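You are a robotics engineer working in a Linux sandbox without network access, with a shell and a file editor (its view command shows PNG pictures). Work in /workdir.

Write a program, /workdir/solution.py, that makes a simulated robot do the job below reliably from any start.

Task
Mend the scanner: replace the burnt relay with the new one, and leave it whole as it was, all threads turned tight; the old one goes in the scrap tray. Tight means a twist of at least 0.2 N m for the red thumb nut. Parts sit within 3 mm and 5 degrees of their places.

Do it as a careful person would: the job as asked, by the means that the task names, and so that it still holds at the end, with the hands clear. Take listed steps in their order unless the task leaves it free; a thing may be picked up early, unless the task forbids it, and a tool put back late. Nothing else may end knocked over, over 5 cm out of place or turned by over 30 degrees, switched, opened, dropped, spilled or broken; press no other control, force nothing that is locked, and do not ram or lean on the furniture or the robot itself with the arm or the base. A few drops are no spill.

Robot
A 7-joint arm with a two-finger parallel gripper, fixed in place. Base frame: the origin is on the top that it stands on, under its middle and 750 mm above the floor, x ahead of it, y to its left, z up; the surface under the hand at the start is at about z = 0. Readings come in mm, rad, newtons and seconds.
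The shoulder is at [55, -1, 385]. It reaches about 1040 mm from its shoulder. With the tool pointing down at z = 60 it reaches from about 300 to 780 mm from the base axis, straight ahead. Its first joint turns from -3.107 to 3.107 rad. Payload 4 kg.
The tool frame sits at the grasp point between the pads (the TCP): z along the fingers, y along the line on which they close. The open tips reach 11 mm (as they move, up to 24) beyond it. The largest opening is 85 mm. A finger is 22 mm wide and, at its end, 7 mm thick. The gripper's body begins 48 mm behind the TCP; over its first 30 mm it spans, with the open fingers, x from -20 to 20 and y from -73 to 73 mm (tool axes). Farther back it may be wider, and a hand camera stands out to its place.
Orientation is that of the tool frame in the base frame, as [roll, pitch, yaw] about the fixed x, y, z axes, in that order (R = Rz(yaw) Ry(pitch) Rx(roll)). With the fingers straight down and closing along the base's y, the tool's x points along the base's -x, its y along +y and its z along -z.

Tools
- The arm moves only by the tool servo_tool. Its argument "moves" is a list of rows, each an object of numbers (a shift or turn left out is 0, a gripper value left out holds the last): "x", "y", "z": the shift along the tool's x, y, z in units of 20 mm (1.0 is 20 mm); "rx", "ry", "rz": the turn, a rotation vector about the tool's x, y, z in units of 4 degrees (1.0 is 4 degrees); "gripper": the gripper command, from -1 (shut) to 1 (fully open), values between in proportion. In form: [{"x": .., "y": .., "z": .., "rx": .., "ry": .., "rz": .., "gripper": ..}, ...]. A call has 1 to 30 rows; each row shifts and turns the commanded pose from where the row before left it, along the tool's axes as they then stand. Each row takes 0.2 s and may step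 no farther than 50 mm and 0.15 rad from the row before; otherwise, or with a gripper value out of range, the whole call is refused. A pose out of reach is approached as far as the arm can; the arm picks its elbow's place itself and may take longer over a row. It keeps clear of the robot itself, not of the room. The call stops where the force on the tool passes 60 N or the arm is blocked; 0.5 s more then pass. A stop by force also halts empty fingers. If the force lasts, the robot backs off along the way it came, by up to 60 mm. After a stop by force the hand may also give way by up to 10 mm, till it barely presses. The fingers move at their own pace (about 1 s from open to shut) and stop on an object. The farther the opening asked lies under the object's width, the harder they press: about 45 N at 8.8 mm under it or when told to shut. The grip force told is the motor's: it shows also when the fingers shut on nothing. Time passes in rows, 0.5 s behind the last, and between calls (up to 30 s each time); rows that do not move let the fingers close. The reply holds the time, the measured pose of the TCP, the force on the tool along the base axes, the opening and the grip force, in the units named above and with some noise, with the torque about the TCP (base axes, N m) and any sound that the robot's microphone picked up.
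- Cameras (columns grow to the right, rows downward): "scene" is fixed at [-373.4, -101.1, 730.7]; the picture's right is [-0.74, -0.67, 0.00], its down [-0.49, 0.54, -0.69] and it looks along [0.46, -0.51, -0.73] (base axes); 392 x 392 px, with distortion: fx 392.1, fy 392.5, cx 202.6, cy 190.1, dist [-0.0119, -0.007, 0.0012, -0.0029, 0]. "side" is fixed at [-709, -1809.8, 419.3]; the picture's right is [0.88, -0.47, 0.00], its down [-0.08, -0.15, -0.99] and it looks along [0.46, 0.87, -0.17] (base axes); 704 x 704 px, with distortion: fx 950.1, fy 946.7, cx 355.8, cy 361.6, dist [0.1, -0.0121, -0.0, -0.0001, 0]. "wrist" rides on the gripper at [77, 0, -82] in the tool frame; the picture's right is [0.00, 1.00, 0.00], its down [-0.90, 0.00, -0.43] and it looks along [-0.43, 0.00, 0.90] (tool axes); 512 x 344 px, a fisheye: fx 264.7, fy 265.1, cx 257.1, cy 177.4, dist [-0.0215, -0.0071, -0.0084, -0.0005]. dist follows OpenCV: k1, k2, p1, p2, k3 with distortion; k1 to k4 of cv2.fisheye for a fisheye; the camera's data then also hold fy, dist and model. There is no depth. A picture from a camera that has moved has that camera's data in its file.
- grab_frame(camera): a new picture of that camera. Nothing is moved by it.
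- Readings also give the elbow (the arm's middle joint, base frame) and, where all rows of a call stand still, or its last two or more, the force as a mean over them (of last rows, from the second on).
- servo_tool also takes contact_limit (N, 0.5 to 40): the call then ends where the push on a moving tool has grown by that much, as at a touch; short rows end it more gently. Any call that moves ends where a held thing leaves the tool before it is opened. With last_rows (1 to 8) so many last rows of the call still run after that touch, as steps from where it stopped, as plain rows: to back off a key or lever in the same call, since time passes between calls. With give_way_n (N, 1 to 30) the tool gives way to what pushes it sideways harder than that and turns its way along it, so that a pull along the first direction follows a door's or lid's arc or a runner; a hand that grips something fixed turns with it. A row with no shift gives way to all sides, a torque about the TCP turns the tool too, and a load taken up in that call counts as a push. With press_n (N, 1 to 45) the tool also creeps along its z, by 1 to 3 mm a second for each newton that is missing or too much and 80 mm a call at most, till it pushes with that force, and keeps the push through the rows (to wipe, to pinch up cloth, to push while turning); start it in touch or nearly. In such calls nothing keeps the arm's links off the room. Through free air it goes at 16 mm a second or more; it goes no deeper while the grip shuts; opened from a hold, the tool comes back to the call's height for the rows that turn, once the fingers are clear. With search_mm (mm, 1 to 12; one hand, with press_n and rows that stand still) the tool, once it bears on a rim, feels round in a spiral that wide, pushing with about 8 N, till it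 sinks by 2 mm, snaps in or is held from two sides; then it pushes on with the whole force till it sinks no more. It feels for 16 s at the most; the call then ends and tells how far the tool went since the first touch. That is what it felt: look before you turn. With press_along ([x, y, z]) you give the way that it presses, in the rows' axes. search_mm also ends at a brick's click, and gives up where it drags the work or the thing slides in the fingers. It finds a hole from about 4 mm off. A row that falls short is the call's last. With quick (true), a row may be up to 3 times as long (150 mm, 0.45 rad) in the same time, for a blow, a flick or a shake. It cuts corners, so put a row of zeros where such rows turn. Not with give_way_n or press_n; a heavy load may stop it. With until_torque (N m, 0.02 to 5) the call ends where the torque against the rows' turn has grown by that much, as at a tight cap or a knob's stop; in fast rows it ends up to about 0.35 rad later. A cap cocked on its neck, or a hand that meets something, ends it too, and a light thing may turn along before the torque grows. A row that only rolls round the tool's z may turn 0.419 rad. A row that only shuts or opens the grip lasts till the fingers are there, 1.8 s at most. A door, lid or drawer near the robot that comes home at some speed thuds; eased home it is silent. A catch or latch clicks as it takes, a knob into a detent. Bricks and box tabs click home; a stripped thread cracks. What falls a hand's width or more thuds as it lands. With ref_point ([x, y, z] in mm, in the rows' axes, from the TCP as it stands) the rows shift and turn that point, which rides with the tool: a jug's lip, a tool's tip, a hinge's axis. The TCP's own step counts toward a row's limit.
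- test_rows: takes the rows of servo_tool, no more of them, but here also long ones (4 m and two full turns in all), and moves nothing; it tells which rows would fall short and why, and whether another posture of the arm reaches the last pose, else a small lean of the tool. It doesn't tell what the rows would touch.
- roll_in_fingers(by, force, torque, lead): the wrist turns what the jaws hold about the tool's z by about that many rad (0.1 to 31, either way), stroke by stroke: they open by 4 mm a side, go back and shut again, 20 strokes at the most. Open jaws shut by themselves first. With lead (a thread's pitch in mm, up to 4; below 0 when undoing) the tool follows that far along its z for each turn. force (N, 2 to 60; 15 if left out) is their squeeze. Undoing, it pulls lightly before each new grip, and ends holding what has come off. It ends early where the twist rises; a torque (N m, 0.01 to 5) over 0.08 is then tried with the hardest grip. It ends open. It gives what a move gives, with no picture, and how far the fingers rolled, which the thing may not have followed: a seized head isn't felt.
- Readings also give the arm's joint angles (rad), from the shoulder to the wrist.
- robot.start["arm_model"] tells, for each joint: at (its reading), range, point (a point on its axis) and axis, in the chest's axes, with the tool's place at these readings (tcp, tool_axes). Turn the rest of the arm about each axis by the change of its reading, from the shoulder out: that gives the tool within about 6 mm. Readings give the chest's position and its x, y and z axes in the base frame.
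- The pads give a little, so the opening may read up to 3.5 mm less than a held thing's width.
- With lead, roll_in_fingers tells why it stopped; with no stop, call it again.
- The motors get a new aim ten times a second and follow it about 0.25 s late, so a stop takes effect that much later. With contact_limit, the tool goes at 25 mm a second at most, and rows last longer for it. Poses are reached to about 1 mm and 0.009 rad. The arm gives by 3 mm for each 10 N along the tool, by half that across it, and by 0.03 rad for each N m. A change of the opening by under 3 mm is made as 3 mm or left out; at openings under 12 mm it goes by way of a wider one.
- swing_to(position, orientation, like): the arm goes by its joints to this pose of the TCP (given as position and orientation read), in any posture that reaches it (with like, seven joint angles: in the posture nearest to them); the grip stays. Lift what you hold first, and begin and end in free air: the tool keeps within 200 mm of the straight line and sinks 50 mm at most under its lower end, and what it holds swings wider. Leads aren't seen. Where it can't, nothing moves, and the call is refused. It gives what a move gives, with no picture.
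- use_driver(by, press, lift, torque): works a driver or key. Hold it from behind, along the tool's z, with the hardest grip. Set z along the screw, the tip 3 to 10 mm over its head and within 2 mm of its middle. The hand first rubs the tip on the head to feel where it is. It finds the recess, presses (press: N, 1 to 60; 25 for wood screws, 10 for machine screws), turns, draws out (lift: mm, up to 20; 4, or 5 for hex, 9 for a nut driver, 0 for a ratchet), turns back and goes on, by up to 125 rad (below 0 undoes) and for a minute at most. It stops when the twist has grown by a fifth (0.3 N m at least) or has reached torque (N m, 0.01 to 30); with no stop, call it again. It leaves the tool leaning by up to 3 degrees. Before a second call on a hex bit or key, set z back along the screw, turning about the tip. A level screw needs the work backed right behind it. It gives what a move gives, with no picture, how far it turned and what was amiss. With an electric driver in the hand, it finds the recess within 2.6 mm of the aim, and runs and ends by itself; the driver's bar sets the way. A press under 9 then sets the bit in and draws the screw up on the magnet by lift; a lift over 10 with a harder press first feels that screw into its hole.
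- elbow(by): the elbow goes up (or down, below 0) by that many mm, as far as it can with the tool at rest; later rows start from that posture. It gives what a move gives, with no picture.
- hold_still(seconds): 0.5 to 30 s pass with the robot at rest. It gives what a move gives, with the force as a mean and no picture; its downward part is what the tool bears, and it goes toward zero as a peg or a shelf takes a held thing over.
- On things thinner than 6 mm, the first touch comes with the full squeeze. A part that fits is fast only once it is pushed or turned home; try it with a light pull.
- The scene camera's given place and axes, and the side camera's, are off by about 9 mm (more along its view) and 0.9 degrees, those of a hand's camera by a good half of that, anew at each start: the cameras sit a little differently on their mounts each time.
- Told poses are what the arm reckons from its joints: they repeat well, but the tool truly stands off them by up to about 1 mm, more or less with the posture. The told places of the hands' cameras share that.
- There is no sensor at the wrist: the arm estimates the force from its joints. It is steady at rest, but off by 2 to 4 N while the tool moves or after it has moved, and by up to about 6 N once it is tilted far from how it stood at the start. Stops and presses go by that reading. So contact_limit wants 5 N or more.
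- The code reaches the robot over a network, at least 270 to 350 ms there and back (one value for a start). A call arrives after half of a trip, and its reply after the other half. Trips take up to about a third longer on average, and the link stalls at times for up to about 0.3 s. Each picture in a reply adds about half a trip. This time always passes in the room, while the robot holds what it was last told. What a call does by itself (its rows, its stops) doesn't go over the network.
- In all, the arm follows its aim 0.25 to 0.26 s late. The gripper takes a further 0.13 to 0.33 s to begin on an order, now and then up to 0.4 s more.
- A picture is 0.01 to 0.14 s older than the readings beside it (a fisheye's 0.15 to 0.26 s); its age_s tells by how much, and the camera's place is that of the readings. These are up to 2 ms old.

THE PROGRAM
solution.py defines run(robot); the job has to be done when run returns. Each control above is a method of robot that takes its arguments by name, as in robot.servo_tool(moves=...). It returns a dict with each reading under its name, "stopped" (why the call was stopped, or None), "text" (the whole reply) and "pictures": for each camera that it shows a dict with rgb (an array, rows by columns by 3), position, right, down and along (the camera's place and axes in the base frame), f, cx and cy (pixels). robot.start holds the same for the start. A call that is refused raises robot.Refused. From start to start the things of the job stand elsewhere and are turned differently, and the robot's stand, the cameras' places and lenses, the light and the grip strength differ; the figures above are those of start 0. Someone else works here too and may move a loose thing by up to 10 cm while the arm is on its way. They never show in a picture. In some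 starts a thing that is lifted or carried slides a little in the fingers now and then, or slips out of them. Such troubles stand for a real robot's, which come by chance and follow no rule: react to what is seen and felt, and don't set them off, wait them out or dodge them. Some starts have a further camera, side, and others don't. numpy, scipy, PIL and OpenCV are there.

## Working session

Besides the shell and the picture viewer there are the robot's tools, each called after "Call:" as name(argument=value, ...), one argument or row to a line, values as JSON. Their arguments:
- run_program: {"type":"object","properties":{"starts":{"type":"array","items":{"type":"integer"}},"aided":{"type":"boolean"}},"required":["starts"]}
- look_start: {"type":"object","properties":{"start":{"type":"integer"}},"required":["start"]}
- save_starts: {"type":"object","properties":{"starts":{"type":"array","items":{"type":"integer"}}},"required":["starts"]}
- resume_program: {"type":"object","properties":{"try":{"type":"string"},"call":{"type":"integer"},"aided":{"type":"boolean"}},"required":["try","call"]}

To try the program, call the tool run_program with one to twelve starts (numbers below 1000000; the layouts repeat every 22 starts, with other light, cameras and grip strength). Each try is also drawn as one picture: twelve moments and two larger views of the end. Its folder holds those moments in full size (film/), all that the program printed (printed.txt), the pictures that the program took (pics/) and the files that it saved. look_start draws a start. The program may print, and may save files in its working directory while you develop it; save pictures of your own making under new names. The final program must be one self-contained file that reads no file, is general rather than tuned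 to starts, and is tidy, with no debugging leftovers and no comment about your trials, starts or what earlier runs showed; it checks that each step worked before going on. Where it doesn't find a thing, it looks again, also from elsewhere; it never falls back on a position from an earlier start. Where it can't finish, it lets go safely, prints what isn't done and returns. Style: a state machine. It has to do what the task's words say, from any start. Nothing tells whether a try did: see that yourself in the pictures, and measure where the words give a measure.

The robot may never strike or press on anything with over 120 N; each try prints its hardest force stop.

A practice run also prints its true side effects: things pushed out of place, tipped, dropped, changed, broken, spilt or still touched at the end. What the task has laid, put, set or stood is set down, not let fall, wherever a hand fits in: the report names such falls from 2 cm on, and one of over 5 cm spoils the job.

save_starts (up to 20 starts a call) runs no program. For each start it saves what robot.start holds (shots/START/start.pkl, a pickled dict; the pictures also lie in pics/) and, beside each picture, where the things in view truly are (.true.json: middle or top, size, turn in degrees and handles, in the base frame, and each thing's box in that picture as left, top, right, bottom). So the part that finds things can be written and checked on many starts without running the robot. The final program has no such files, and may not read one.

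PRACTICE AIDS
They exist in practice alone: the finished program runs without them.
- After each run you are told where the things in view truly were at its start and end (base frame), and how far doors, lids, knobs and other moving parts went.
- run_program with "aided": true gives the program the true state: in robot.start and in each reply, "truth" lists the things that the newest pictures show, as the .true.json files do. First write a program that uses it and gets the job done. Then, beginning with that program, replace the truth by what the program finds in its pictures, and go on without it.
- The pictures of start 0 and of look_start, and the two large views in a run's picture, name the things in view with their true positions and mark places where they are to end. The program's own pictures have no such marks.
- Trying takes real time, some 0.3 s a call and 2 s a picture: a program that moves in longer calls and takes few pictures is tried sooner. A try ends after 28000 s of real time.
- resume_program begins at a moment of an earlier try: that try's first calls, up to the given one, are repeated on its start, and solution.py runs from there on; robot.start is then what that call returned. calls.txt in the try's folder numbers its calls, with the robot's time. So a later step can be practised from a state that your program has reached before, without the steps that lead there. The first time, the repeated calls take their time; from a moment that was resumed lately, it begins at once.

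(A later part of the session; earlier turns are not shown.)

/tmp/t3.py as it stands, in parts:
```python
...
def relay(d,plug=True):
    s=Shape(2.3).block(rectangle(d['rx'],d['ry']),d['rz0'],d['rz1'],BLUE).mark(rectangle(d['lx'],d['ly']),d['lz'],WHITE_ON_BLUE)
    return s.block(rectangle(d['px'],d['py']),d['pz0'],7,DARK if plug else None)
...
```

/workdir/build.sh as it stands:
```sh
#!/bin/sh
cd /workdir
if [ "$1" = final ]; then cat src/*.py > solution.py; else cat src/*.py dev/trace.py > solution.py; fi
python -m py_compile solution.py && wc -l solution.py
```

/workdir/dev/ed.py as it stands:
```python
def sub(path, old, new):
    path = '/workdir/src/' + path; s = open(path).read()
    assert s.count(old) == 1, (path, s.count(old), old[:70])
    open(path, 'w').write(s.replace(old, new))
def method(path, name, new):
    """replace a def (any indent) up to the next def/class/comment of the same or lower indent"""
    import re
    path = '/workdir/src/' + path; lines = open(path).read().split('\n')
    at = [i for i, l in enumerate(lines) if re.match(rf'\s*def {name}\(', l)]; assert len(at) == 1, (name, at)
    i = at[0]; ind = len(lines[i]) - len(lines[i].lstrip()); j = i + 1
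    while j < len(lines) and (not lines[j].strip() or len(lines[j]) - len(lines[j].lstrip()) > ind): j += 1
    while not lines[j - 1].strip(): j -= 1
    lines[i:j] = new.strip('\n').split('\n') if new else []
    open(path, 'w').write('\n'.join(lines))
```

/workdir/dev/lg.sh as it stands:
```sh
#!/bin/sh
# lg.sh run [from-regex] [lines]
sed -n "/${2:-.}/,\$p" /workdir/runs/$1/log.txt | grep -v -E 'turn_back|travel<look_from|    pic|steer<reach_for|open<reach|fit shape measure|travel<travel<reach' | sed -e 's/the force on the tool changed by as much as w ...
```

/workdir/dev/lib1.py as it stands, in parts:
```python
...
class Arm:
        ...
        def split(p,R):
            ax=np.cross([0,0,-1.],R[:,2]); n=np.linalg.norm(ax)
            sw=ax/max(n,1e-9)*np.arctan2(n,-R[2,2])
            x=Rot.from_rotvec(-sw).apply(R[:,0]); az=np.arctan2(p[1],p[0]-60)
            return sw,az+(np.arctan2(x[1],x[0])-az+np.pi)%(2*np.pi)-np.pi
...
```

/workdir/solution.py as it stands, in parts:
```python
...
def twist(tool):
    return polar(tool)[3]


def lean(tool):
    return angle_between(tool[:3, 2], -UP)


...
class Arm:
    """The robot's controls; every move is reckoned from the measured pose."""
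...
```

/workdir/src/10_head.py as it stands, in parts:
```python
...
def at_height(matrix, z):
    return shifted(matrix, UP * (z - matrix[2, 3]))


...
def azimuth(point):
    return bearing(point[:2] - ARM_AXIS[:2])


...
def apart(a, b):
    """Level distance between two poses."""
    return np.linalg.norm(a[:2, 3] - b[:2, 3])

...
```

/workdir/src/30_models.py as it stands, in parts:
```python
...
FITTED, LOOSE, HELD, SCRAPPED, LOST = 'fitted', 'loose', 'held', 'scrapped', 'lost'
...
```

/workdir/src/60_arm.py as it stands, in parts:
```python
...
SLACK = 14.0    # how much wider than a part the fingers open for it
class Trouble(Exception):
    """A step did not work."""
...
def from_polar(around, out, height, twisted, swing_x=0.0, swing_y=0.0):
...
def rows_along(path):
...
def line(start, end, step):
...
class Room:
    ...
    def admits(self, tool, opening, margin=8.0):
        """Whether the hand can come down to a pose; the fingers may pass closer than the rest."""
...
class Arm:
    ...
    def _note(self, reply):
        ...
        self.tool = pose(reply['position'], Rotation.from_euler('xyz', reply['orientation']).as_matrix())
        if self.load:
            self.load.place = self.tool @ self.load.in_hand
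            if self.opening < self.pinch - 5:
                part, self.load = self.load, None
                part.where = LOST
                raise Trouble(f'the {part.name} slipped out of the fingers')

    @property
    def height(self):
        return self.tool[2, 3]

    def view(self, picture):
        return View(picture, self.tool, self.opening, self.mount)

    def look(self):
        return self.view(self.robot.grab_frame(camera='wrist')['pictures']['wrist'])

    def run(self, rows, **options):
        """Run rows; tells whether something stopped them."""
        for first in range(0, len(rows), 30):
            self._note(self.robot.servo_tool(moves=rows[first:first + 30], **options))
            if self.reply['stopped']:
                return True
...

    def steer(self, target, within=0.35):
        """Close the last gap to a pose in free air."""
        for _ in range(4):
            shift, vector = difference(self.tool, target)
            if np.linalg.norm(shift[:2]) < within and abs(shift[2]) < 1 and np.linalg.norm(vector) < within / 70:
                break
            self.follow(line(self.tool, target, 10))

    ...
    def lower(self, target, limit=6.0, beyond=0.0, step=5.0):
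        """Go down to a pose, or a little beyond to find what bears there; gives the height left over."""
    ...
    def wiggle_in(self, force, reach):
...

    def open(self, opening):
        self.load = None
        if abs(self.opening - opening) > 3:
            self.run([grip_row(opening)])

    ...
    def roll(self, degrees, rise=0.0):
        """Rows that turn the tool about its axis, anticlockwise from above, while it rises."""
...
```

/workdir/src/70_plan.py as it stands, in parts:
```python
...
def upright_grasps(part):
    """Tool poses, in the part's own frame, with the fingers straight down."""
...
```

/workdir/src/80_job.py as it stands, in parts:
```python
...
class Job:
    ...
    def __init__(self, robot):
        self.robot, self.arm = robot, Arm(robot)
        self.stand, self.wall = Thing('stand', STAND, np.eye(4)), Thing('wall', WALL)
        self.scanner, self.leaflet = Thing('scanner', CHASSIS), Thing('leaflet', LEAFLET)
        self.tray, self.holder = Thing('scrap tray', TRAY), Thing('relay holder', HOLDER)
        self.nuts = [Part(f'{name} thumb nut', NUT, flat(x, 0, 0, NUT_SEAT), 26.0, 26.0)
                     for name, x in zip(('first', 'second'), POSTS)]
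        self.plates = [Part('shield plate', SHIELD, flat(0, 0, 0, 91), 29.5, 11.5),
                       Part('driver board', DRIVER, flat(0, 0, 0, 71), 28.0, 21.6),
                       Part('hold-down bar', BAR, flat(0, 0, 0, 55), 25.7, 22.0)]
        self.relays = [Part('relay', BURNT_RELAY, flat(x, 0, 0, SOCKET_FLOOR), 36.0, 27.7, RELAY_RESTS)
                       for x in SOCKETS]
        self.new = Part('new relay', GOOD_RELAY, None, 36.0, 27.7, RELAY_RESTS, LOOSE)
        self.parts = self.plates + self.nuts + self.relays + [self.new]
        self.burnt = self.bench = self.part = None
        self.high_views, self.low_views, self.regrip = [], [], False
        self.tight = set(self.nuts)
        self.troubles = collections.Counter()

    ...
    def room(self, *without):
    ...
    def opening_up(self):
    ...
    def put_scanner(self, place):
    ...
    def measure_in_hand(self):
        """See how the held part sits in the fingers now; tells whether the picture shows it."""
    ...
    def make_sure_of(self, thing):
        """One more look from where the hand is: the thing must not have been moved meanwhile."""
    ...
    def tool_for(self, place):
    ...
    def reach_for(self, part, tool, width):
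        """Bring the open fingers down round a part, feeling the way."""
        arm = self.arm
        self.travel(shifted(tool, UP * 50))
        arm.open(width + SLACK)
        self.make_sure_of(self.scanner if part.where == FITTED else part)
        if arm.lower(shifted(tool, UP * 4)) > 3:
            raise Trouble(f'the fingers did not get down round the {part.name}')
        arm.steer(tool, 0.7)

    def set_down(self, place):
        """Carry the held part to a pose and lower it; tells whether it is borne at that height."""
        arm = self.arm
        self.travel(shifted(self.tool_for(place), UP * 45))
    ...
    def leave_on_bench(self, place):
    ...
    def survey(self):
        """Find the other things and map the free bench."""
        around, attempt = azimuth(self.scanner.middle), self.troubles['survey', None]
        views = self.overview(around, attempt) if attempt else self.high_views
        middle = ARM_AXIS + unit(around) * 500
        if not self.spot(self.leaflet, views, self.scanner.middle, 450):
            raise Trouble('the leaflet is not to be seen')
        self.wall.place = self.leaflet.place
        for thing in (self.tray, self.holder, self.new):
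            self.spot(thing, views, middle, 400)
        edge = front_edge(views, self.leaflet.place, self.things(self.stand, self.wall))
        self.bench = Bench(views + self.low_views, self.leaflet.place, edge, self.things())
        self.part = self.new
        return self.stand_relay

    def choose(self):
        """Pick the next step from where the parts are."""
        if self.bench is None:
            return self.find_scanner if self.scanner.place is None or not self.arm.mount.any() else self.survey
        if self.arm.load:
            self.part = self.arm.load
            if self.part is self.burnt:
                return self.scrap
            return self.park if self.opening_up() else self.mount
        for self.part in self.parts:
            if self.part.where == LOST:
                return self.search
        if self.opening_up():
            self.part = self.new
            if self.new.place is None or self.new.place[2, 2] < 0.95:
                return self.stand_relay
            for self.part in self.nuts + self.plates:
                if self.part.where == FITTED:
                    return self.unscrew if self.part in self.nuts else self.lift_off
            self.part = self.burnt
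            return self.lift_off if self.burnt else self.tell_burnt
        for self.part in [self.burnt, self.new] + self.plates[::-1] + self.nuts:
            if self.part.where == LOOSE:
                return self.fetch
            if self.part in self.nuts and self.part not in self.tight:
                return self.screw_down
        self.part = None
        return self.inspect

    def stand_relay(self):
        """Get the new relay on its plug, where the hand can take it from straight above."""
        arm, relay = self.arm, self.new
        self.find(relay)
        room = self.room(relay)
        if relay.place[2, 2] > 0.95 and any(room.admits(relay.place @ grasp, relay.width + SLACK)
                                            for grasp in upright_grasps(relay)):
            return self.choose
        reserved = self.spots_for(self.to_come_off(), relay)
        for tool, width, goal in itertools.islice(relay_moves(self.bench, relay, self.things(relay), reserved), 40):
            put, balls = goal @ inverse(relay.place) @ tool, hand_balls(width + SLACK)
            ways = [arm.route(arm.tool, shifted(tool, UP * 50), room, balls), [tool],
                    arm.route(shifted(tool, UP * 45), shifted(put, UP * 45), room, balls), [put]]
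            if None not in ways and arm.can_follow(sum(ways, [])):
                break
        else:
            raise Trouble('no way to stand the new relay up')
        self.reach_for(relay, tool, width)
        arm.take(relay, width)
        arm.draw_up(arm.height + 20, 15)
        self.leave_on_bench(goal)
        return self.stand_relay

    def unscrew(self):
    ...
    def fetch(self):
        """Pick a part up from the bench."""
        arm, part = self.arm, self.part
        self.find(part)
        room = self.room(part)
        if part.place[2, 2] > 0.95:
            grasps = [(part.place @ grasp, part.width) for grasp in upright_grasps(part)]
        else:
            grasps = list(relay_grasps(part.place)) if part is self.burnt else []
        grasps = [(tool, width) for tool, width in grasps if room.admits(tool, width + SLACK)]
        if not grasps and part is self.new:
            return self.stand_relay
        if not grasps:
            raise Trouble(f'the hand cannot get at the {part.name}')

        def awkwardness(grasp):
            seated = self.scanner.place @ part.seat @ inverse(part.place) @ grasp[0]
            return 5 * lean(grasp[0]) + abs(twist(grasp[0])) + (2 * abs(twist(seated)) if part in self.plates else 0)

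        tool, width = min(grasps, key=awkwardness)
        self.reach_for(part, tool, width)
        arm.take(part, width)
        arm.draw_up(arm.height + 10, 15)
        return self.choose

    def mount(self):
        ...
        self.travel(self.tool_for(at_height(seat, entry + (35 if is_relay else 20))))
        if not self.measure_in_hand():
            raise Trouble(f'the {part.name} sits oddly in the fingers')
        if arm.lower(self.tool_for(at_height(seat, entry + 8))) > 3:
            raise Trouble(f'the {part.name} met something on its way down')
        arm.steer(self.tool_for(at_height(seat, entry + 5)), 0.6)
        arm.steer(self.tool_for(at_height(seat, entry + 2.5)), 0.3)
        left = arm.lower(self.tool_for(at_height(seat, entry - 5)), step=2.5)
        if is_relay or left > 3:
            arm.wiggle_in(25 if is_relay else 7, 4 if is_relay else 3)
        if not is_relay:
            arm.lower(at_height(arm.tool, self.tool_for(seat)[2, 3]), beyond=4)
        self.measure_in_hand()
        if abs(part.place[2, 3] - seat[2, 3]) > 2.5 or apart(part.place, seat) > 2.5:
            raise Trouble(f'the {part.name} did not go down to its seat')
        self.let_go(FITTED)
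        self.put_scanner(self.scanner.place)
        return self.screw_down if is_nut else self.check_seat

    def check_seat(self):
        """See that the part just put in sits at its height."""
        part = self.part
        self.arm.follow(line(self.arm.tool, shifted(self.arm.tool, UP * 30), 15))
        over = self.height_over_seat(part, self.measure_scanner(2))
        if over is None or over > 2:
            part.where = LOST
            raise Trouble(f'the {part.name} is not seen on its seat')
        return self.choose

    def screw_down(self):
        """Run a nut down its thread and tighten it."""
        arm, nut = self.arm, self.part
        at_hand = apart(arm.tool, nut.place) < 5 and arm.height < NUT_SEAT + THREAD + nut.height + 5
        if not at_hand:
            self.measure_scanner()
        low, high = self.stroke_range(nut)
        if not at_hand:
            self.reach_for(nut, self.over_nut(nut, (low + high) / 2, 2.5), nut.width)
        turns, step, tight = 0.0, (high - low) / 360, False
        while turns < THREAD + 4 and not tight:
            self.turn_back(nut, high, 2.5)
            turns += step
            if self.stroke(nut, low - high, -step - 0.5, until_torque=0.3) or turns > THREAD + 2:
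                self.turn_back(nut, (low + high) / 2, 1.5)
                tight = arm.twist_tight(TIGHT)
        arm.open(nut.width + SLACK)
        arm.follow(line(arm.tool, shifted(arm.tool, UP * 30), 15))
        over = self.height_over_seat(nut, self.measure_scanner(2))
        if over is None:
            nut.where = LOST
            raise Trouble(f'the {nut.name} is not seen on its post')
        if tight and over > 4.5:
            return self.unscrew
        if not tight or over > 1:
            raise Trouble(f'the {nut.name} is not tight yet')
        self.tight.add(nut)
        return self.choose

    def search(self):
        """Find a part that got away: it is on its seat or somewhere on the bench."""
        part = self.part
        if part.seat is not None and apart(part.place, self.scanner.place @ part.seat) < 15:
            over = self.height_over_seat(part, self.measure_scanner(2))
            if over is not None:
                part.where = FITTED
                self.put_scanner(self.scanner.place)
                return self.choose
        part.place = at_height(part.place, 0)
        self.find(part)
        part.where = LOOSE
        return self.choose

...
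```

```bash
cd /workdir && dev/lg.sh 016_start4 '== mount shield' 34 230 | grep -E 'lower|wiggle|in hand|open<let|!!|steer'; echo; dev/lg.sh 016_start7 '== mount driver' 34 230 | grep -E 'lower|wiggle|in hand|open<let|!!|steer'
```

```text
 in hand shield plate ok=True q0.87 d[-0.2 -0.63 0. ] [ 0.1 -0.31 0.07] now [ 0.46 -0.03 29.5 ] at [367.39 172.97 126.7 -0.13 0.14 101.48]
 734 feel<lower<mount [367.5 172.5 144.6] tw72 ln0.2 F[0.7, -1.0, 0.0] Tz-0.01 op12.0 g43.3 q3=-0.463 
 734 steer<mount [368.6 172.9 141.2] tw72 ln0.6 F[-1.1, 0.1, -0.5] Tz0.08 op12.0 g43.7 q3=-0.468 
 736 steer<mount [367.9 171.9 142.2] tw72 ln0.4 F[-0.8, 0.2, -0.5] Tz0.11 op12.0 g43.6 q3=-0.45 
 736 steer<mount [367.7 173.2 141.4] tw72 ln0.5 F[0.3, -0.5, -1.5] Tz0.08 op12.0 g43.8 q3=-0.466 
 738 steer<mount [367.9 172. 140.9] tw72 ln0.1 F[-0.6, -0.7, -0.1] Tz0.12 op12.0 g43.9 q3=-0.456 
 738 steer<mount [367.8 171.9 139.6] tw72 ln0.4 F[1.3, -0.7, 0.1] Tz0.14 op12.0 g43.7 q3=-0.443 
 740 steer<mount [368.4 173.5 138.9] tw72 ln0.5 F[-0.3, -1.4, -1.9] Tz0.14 op12.0 g43.8 q3=-0.461 
 741 steer<mount [367.4 172. 138.2] tw72 ln0.4 F[0.2, -0.8, -1.3] Tz0.11 op12.0 g43.7 q3=-0.442 
 742 steer<mount [367.7 172.2 139.7] tw72 ln0.1 F[-0.3, -0.5, -2.2] Tz0.13 op12.0 g44.1 q3=-0.449 
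 743 feel<lower<mount [368.1 173.3 131.2] tw72 ln0.2 F[-0.6, -0.4, -0.4] Tz0.1 op12.0 g42.9 q3=-0.435 
 745 feel<lower<mount [368.8 172.9 124.7] tw72 ln0.2 F[-1.1, 0.8, 1.7] Tz-0.04 op12.0 g44.1 q3=-0.415 stopped in row 3: TOUCH row's line, as far along as the tool got
 746 feel<lower<mount [368.5 173. 124.1] tw72 ln0.2 F[0.2, 0.1, -1.5] Tz-0.08 op12.0 g43.8 q3=-0.414 stopped in row 2: TOUCH row's line, as far along as the tool got
 in hand shield plate ok=True q0.80 d[0.16 0.19 0. ] [ 0.03 -0.22 -0.08] now [ 0.63 0.16 29.5 ] at [368.46 173.75 94.6 0.2 0.12 101.57]
!! mount: the shield plate did not go down to its seat
 in hand shield plate ok=True q0.86 d[-0.45 0.02 -0. ] [ 0.03 -0.03 0.08] now [ 0.18 0.18 29.5 ] at [367.58 171.91 126.9 0.17 -0.02 101.48]
 757 feel<lower<mount [367.4 172.4 144.4] tw72 ln0.4 F[1.1, -1.1, 0.4] Tz0.12 op12.0 g44.2 q3=-0.466 
 758 steer<mount [368. 172.3 141.4] tw72 ln0.8 F[-1.4, 0.6, 1.0] Tz0.11 op12.0 g43.6 q3=-0.452 
 759 steer<mount [367.6 173.4 139.1] tw72 ln0.2 F[-0.2, -0.3, -1.4] Tz0.22 op12.0 g44.1 q3=-0.442 
 760 steer<mount [368.1 173. 139. ] tw72 ln0.6 F[-0.8, -1.3, -0.6] Tz0.17 op12.0 g43.8 q3=-0.452 
 761 steer<mount [367.3 171.4 138.9] tw73 ln0.5 F[0.0, -0.2, -1.6] Tz0.14 op12.0 g43.9 q3=-0.454 
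 762 steer<mount [368. 172.8 139.3] tw72 ln0.2 F[-0.7, -0.6, -0.1] Tz0.12 op12.0 g43.6 q3=-0.443 
 764 feel<lower<mount [367.1 172.7 131.5] tw72 ln0.6 F[-0.8, -0.4, -0.9] Tz0.11 op12.0 g43.7 q3=-0.435 
 766 feel<lower<mount [368. 172.8 120.4] tw72 ln0.5 F[0.0, -0.6, 0.0] Tz0.02 op12.0 g43.6 q3=-0.401 stopped in row 4: TOUCH row's line, as far along as the tool got

 in hand driver board ok=True q0.67 d[ 0.67 -0.38 0. ] [-0.13 0.1 0.16] now [ 0.67 0.3 28.2 ] at [355.41 114.92 126.71 0.3 0.16 165.73]
 660 feel<lower<mount [354.3 115.4 143.3] tw-36 ln0.6 F[0.2, -0.4, 0.2] Tz0.11 op22.1 g45.5 q3=-0.215 
 660 steer<mount [355. 115.5 140.4] tw-35 ln0.6 F[0.5, -0.7, -0.2] Tz0.16 op22.1 g45.9 q3=-0.222 
 662 steer<mount [353.3 116.2 139.6] tw-36 ln0.2 F[0.4, -0.3, -0.1] Tz0.06 op22.1 g45.3 q3=-0.201 
 663 steer<mount [355.1 115.5 141.3] tw-36 ln0.6 F[0.3, -0.2, -0.7] Tz-0.08 op22.1 g46.1 q3=-0.222 
 664 steer<mount [353.7 115.6 139.4] tw-36 ln0.3 F[0.8, 0.0, 0.0] Tz-0.15 op22.1 g45.9 q3=-0.199 
 665 steer<mount [354.8 115.2 137.5] tw-36 ln0.6 F[0.5, 0.0, 0.0] Tz-0.05 op22.1 g45.6 q3=-0.201 
 666 steer<mount [354.1 115.8 138. ] tw-36 ln0.5 F[0.8, -0.2, 0.3] Tz-0.04 op22.1 g45.4 q3=-0.223 
 667 steer<mount [353.8 115.9 137.7] tw-36 ln0.3 F[0.6, -0.1, 0.3] Tz-0.11 op22.1 g45.6 q3=-0.202 
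 668 steer<mount [354.1 115.8 137.5] tw-36 ln0.5 F[0.9, 0.0, 0.0] Tz0.07 op22.1 g45.9 q3=-0.223 
 670 feel<lower<mount [354.9 115.1 130.2] tw-36 ln0.4 F[0.8, 0.0, 0.4] Tz0.06 op22.1 g46.0 q3=-0.185 
 671 feel<lower<mount [354.9 115. 122.9] tw-36 ln0.4 F[0.5, 0.1, -0.6] Tz0.09 op22.1 g46.0 q3=-0.166 stopped in row 3: TOUCH row's line, as far along as the tool got
 672 feel<lower<mount [355. 115.1 121.4] tw-36 ln0.3 F[-0.7, 0.1, -1.1] Tz0.0 op22.1 g46.1 q3=-0.162 stopped in row 2: TOUCH row's line, as far along as the tool got
 674 feel<lower<mount [355.1 115.2 121.6] tw-36 ln0.3 F[-0.9, 0.2, -1.3] Tz0.14 op22.1 g45.6 q3=-0.164 stopped in row 2: TOUCH row's line, as far along as the tool got
 in hand driver board ok=True q0.78 d[-0.53 -0.23 0. ] [ 0.05 -0.14 0.06] now [ 0.15 0.07 28.2 ] at [355.37 115.1 93.4 0.19 0.02 165.56]
!! mount: the driver board did not go down to its seat
 in hand driver board ok=True q0.61 d[ 0.78 -0.04 -0.71] [0.02 0.34 0.16] now [ 0.92 0.04 27.49] at [356.37 115.23 127.22 -0.23 0.36 165.45]
 688 feel<lower<mount [354.2 115.2 142.5] tw-35 ln0.2 F[1.9, 1.1, -1.2] Tz0.15 op22.1 g46.1 q3=-0.216 
 690 steer<mount [354.3 115.4 139.2] tw-36 ln0.6 F[1.4, 0.8, -0.5] Tz0.07 op22.1 g45.8 q3=-0.216 
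 691 steer<mount [353.4 115.8 137. ] tw-36 ln0.1 F[1.3, 0.2, 0.0] Tz0.22 op22.1 g45.9 q3=-0.202 
 692 steer<mount [354.2 114.7 137. ] tw-36 ln0.1 F[0.9, 0.3, -0.8] Tz0.22 op22.1 g45.6 q3=-0.204 
 693 steer<mount [354.4 115.4 137.3] tw-36 ln0.6 F[1.1, 0.1, -0.7] Tz0.14 op22.1 g45.8 q3=-0.197 
 694 steer<mount [354.4 115.5 137. ] tw-36 ln0.6 F[1.2, 0.0, -1.2] Tz0.14 op22.1 g45.9 q3=-0.211 
 696 feel<lower<mount [353.4 114.9 129.4] tw-36 ln0.1 F[1.2, 0.8, -0.5] Tz0.01 op22.1 g45.6 q3=-0.185 
```

```bash
cd /workdir && for s in 2 5 9; do echo "--- $s"; grep -n -B2 -m1 'search_mm": 4\|search_mm=4\|search_mm.: 4' runs/016_start$s/calls.txt | cut -c1-200; done; head -5 runs/016_start2/calls.txt | cut -c1-200
```

```text
--- 2
--- 5
--- 9
1 0.2 s grab_frame
2 8.7 s servo_tool
3 9.1 s grab_frame
4 11.8 s servo_tool
5 12.2 s grab_frame
```

```bash
cd /workdir && awk '$2>640 && $2<668' runs/016_start2/calls.txt; echo; awk '$2>540 && $2<566' runs/016_start5/calls.txt; echo; awk '$2>583 && $2<600' runs/016_start9/calls.txt
cat src/*.py > solution.py; cat >> solution.py <<'EOF'

def run(robot):
    np.set_printoptions(precision=2, suppress=True)
    arm = Arm(robot)
    def show(t): print(t, arm.tool[:3,3], round(twist(arm.tool)), round(lean(arm.tool),1), arm.reply['wrist_force'], arm.reply['torque'], arm.reply['time'], [l for l in arm.reply.get('text','').split('\n') if 'heard' in l or 'stopped' in l or 'went' in l])
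    show('start')
    for f in (12, 18, 25):
        arm.run([{}]*4, press_n=f); show(f'press {f}')
EOF
```

```text
261 640.2 s servo_tool
262 641.3 s servo_tool
263 642.4 s servo_tool
264 643.5 s servo_tool
265 644.6 s servo_tool
266 645.8 s servo_tool
267 647.5 s servo_tool
268 664.8 s servo_tool
269 665.2 s grab_frame

233 540.5 s servo_tool
234 541.6 s servo_tool
235 542.6 s servo_tool
236 544.3 s servo_tool
237 545.8 s servo_tool
238 563.0 s servo_tool
239 563.3 s grab_frame
240 565.0 s servo_tool

241 583.1 s servo_tool
242 584.1 s servo_tool
243 585.1 s servo_tool
244 586.9 s servo_tool
245 588.4 s servo_tool
246 598.3 s servo_tool
247 598.6 s grab_frame
```

Call:
resume_program(
  try="016_start5",
  call=237,
)

```text
start 5: the program ran to its end; ended at 551 s after 3 calls; force stops 0; side effects: rs relay2 is still touched; picture: runs/018_start5/film.png
truly, at the start (base frame, mm): relay scanner middle [362.0, -96.0, 54.0], turned -5.0 degrees; orange hold-down bar middle [362.0, -96.0, 63.0], turned -5.0 degrees; driver board middle [362.0, -96.0, 81.0], turned -5.0 degrees; shield plate middle [362.0, -96.0, 101.0], turned -5.0 degrees; blue relay middle [309.0, -91.0, 39.0], turned -5.0 degrees; blue relay middle [344.0, -94.0, 39.0], turned -5.0 degrees; new relay middle [557.0, -61.0, 8.0], turned -109.0 degrees; blue relay middle [416.0, -100.0, 39.0], turned -5.0 degrees; red thumb nut middle [275.0, -89.0, 103.0], turned -5.0 degrees; red thumb nut middle [450.0, -103.0, 103.0], turned -5.0 degrees; burnt relay middle [380.0, -97.0, 39.0], turned -5.0 degrees; scrap tray top [667.0, -26.0, 4.0], turned -2.0 degrees; relay holder middle [658.0, -223.0, 8.0], turned -14.0 degrees
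truly, at the end (base frame, mm): relay scanner middle [362.0, -96.0, 54.0], turned -5.0 degrees; orange hold-down bar middle [228.0, -239.0, 8.0], turned -15.0 degrees; driver board middle [427.0, 16.0, 10.0], turned 0.0 degrees; shield plate middle [428.0, -231.0, 10.0], turned -15.0 degrees; blue relay middle [308.0, -92.0, 39.0], turned -5.0 degrees; blue relay middle [344.0, -95.0, 39.0], turned -5.0 degrees; new relay middle [380.0, -98.0, 38.0], turned -5.0 degrees; blue relay middle [416.0, -101.0, 39.0], turned -5.0 degrees; red thumb nut middle [292.0, -192.0, 8.0], turned -24.0 degrees; red thumb nut middle [524.0, -64.0, 8.0], turned 46.0 degrees; burnt relay middle [667.0, -26.0, 20.0], turned -2.0 degrees; scrap tray top [667.0, -26.0, 4.0], turned -2.0 degrees; scanner leaflet middle [481.0, 175.0, 133.0], turned 1.0 degrees; scrap tray middle [667.0, -26.0, 15.0], turned -2.0 degrees; relay holder middle [658.0, -223.0, 8.0], turned -14.0 degrees
start [381.  -98.5  66.1] 12 0.0 [0.4, 1.2, 0.9] [-0.35, -0.06, 0.08] 545.8 ["stopped in row 2: the force on the tool changed by as much as was asked; the commanded pose now lies on the row's line, as far along as the tool got"]
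press 12 [381.1 -98.6  64.1] 12 0.1 [-0.6, 0.8, 9.7] [-0.25, 0.0, 0.17] 547.4 []
press 18 [381.  -98.6  60.1] 12 0.2 [-1.8, 1.5, 15.9] [-0.11, 0.07, 0.26] 549.1 ['heard: snap']
press 25 [381.  -98.6  60.1] 12 0.3 [-3.4, 2.0, 26.3] [-0.11, 0.11, 0.25] 550.7 []
```

Call:
resume_program(
  try="016_start2",
  call=267,
)

```text
start 2: the program ran to its end; ended at 653 s after 3 calls; force stops 0; side effects: rs relay2 is still touched; picture: runs/019_start2/film.png
truly, at the start (base frame, mm): relay scanner middle [395.0, 295.0, 54.0], turned 34.0 degrees; orange hold-down bar middle [395.0, 295.0, 63.0], turned 34.0 degrees; driver board middle [395.0, 295.0, 81.0], turned 34.0 degrees; shield plate middle [396.0, 295.0, 101.0], turned 34.0 degrees; blue relay middle [351.0, 265.0, 39.0], turned 34.0 degrees; blue relay middle [380.0, 285.0, 39.0], turned 34.0 degrees; new relay middle [602.0, 211.0, 8.0], turned 76.0 degrees; blue relay middle [440.0, 325.0, 39.0], turned 34.0 degrees; red thumb nut middle [322.0, 246.0, 103.0], turned 34.0 degrees; red thumb nut middle [469.0, 343.0, 103.0], turned 34.0 degrees; burnt relay middle [410.0, 305.0, 39.0], turned 34.0 degrees; scrap tray top [569.0, 505.0, 4.0], turned 60.0 degrees; scanner leaflet middle [248.0, 437.0, 133.0], turned 45.0 degrees
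truly, at the end (base frame, mm): relay scanner middle [395.0, 294.0, 54.0], turned 34.0 degrees; orange hold-down bar middle [287.0, 159.0, 8.0], turned -45.0 degrees; driver board middle [485.0, 112.0, 10.0], turned 30.0 degrees; shield plate middle [463.0, 192.0, 10.0], turned 30.0 degrees; blue relay middle [351.0, 264.0, 39.0], turned 34.0 degrees; blue relay middle [381.0, 284.0, 39.0], turned 34.0 degrees; new relay middle [410.0, 304.0, 39.0], turned 34.0 degrees; blue relay middle [440.0, 324.0, 39.0], turned 34.0 degrees; red thumb nut middle [573.0, 288.0, 8.0], turned 78.0 degrees; red thumb nut middle [500.0, 415.0, 8.0], turned 81.0 degrees; burnt relay middle [562.0, 498.0, 20.0], turned 44.0 degrees; scrap tray top [569.0, 505.0, 4.0], turned 60.0 degrees; scanner leaflet middle [248.0, 437.0, 133.0], turned 45.0 degrees; relay holder middle [612.0, 351.0, 8.0], turned 56.0 degrees; scrap tray middle [569.0, 505.0, 15.0], turned 60.0 degrees; yellow patch lead middle [737.0, 585.0, 3.0]
start [408.8 304.6  68.7] -7 0.4 [-1.5, -0.2, 3.1] [0.13, -0.23, -0.27] 647.5 ["stopped in row 3: the force on the tool changed by as much as was asked; the commanded pose now lies on the row's line, as far along as the tool got"]
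press 12 [408.9 304.2  67. ] -7 0.3 [-2.9, 0.1, 9.8] [0.03, -0.12, -0.26] 649.2 []
press 18 [409.3 304.5  62.8] -7 0.4 [-1.8, -0.7, 14.8] [-0.02, 0.08, -0.14] 650.9 ['heard: snap']
press 25 [409.3 304.5  62.7] -7 0.4 [-4.1, -2.8, 25.2] [-0.09, 0.13, -0.14] 652.6 []
```

```bash
cd /workdir && cat > /tmp/e1.py <<'EOF'
exec(open('/workdir/dev/ed.py').read())
# --- arm
sub('60_arm.py', '''    def view(self, picture):
''', '''    @property
    def wound_up(self):
        """Whether the wrist has flipped over or the elbow has swung far aside."""
        joints = self.reply['joint angles']
        return joints[5] < 0 or abs(joints[2]) > 1.4

    def view(self, picture):
''')
sub('60_arm.py', '''    def steer(self, target, within=0.35):
''', '''    def swing(self, target):
        """Go by the joints to a pose, with the elbow up and the wrist bent the usual way."""
        angles = Rotation.from_matrix(target[:3, :3]).as_euler('xyz')
        posture = [float(np.radians(azimuth(target[:3, 3]))), 0.5, 0.0, 1.6, 0.0, 1.1, 0.0]
        self._note(self.robot.swing_to(position=target[:3, 3].tolist(), orientation=angles.tolist(), like=posture))

    def steer(self, target, within=0.35):
''')
sub('60_arm.py', '''    def open(self, opening):
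''', '''    def press(self, force):
        """Push along the tool; tells whether something snapped in."""
        self.run([{}] * 8, press_n=force)
        return 'snap' in self.reply['text']

    def open(self, opening):
''')
# --- job
sub('80_job.py', '''        self.high_views, self.low_views, self.regrip = [], [], False
''', '''        self.high_views, self.low_views = [], []
        self.relay_ready = self.regrip = False
''')
sub('80_job.py', '''        arm.steer(tool, 0.7)

    def set_down''', '''        arm.steer(tool, 0.7)
        if part.where == LOOSE and part is not self.burnt:
            self.make_sure_of(part)

    def set_down''')
sub('80_job.py', '''        self.part = self.new
        return self.stand_relay

    def choose''', '''        return self.choose

    def choose''')
sub('80_job.py', '''        if self.bench is None:
            return''', '''        if self.arm.wound_up:
            return self.unwind
        if self.bench is None:
            return''')
sub('80_job.py', '''        if self.opening_up():
            self.part = self.new
            if self.new.place is None or self.new.place[2, 2] < 0.95:
                return self.stand_relay
            for''', '''        if not self.relay_ready:
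            self.part = self.new
            return self.stand_relay
        if self.opening_up():
            for''')
sub('80_job.py', '''    def stand_relay(self):
''', '''    def unwind(self):
        """Rise into free air and swing the arm back into its usual posture."""
        arm = self.arm
        arm.run(rows_along(line(arm.tool, at_height(arm.tool, max(arm.height, 180)), 30)))
        arm.run(arm.roll(-0.5 * np.degrees(arm.reply['joint angles'][6])))
        arm.run(rows_along(line(arm.tool, at_height(arm.tool, 300), 30)))
        arm.swing(from_polar(azimuth(self.scanner.middle), 430, 340, 0))
        if arm.wound_up:
            raise Trouble('the arm is still wound up')
        return self.choose

    def stand_relay(self):
''')
sub('80_job.py', '''        if relay.place[2, 2] > 0.95 and any(room.admits(relay.place @ grasp, relay.width + SLACK)
                                            for grasp in upright_grasps(relay)):
            return self.choose
''', '''        self.relay_ready = relay.place[2, 2] > 0.95 and any(room.admits(relay.place @ grasp, relay.width + SLACK)
                                                            for grasp in upright_grasps(relay))
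        if self.relay_ready:
            return self.choose
''')
sub('80_job.py', '''        self.leave_on_bench(goal)
        return self.stand_relay
''', '''        self.leave_on_bench(goal)
        return self.choose
''')
sub('80_job.py', '''        if not grasps and part is self.new:
            return self.stand_relay
''', '''        if not grasps and part is self.new:
            self.relay_ready = False
            return self.choose
''')
sub('80_job.py', '''        if is_relay or left > 3:
            arm.wiggle_in(25 if is_relay else 7, 4 if is_relay else 3)
        if not is_relay:
            arm.lower(at_height(arm.tool, self.tool_for(seat)[2, 3]), beyond=4)
        self.measure_in_hand()
        if abs(part.place[2, 3] - seat[2, 3]) > 2.5 or apart(part.place, seat) > 2.5:
            raise''', '''        if is_relay:
            home = arm.press(22)
            if not home:
                arm.wiggle_in(25, 4)
                home = 'snap' in arm.reply['text']
        else:
            if left > 3:
                arm.wiggle_in(7, 3)
            for _ in range(2):
                if arm.lower(at_height(arm.tool, self.tool_for(seat)[2, 3]), beyond=4) < 2:
                    break
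                arm.wiggle_in(7, 2)
        self.measure_in_hand()
        if not (is_relay and home) and (abs(part.place[2, 3] - seat[2, 3]) > 2 or apart(part.place, seat) > 2.5):
            raise''')
sub('80_job.py', '''        if over is None or over > 2:
            part.where = LOST
            raise Trouble(f'the {part.name} is not seen on its seat')
        return self.choose
''', '''        if over is None:
            part.where = LOST
            raise Trouble(f'the {part.name} is not seen on its seat')
        return self.lift_off if over > 2 else self.choose
''')
sub('80_job.py', '''            if over is not None:
                part.where = FITTED
                self.put_scanner(self.scanner.place)
                return self.choose
''', '''            if over is not None:
                part.where = FITTED
                self.put_scanner(self.scanner.place)
                return self.choose if part in self.nuts else self.check_seat
''')
EOF
python /tmp/e1.py && ./build.sh && grep -l -E 'slipped' runs/01[3-6]_*/printed.txt; grep -H -E 'shut to|no longer' runs/01[3-6]_*/printed.txt
```

```text
1732 solution.py
runs/016_start2/printed.txt
runs/014_start13/printed.txt:stand_relay: the fingers shut to 0 mm on the new relay
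runs/016_start2/printed.txt:fetch: the fingers shut to 0 mm on the new relay
runs/016_start5/printed.txt:stand_relay: the fingers shut to 0 mm on the new relay
```

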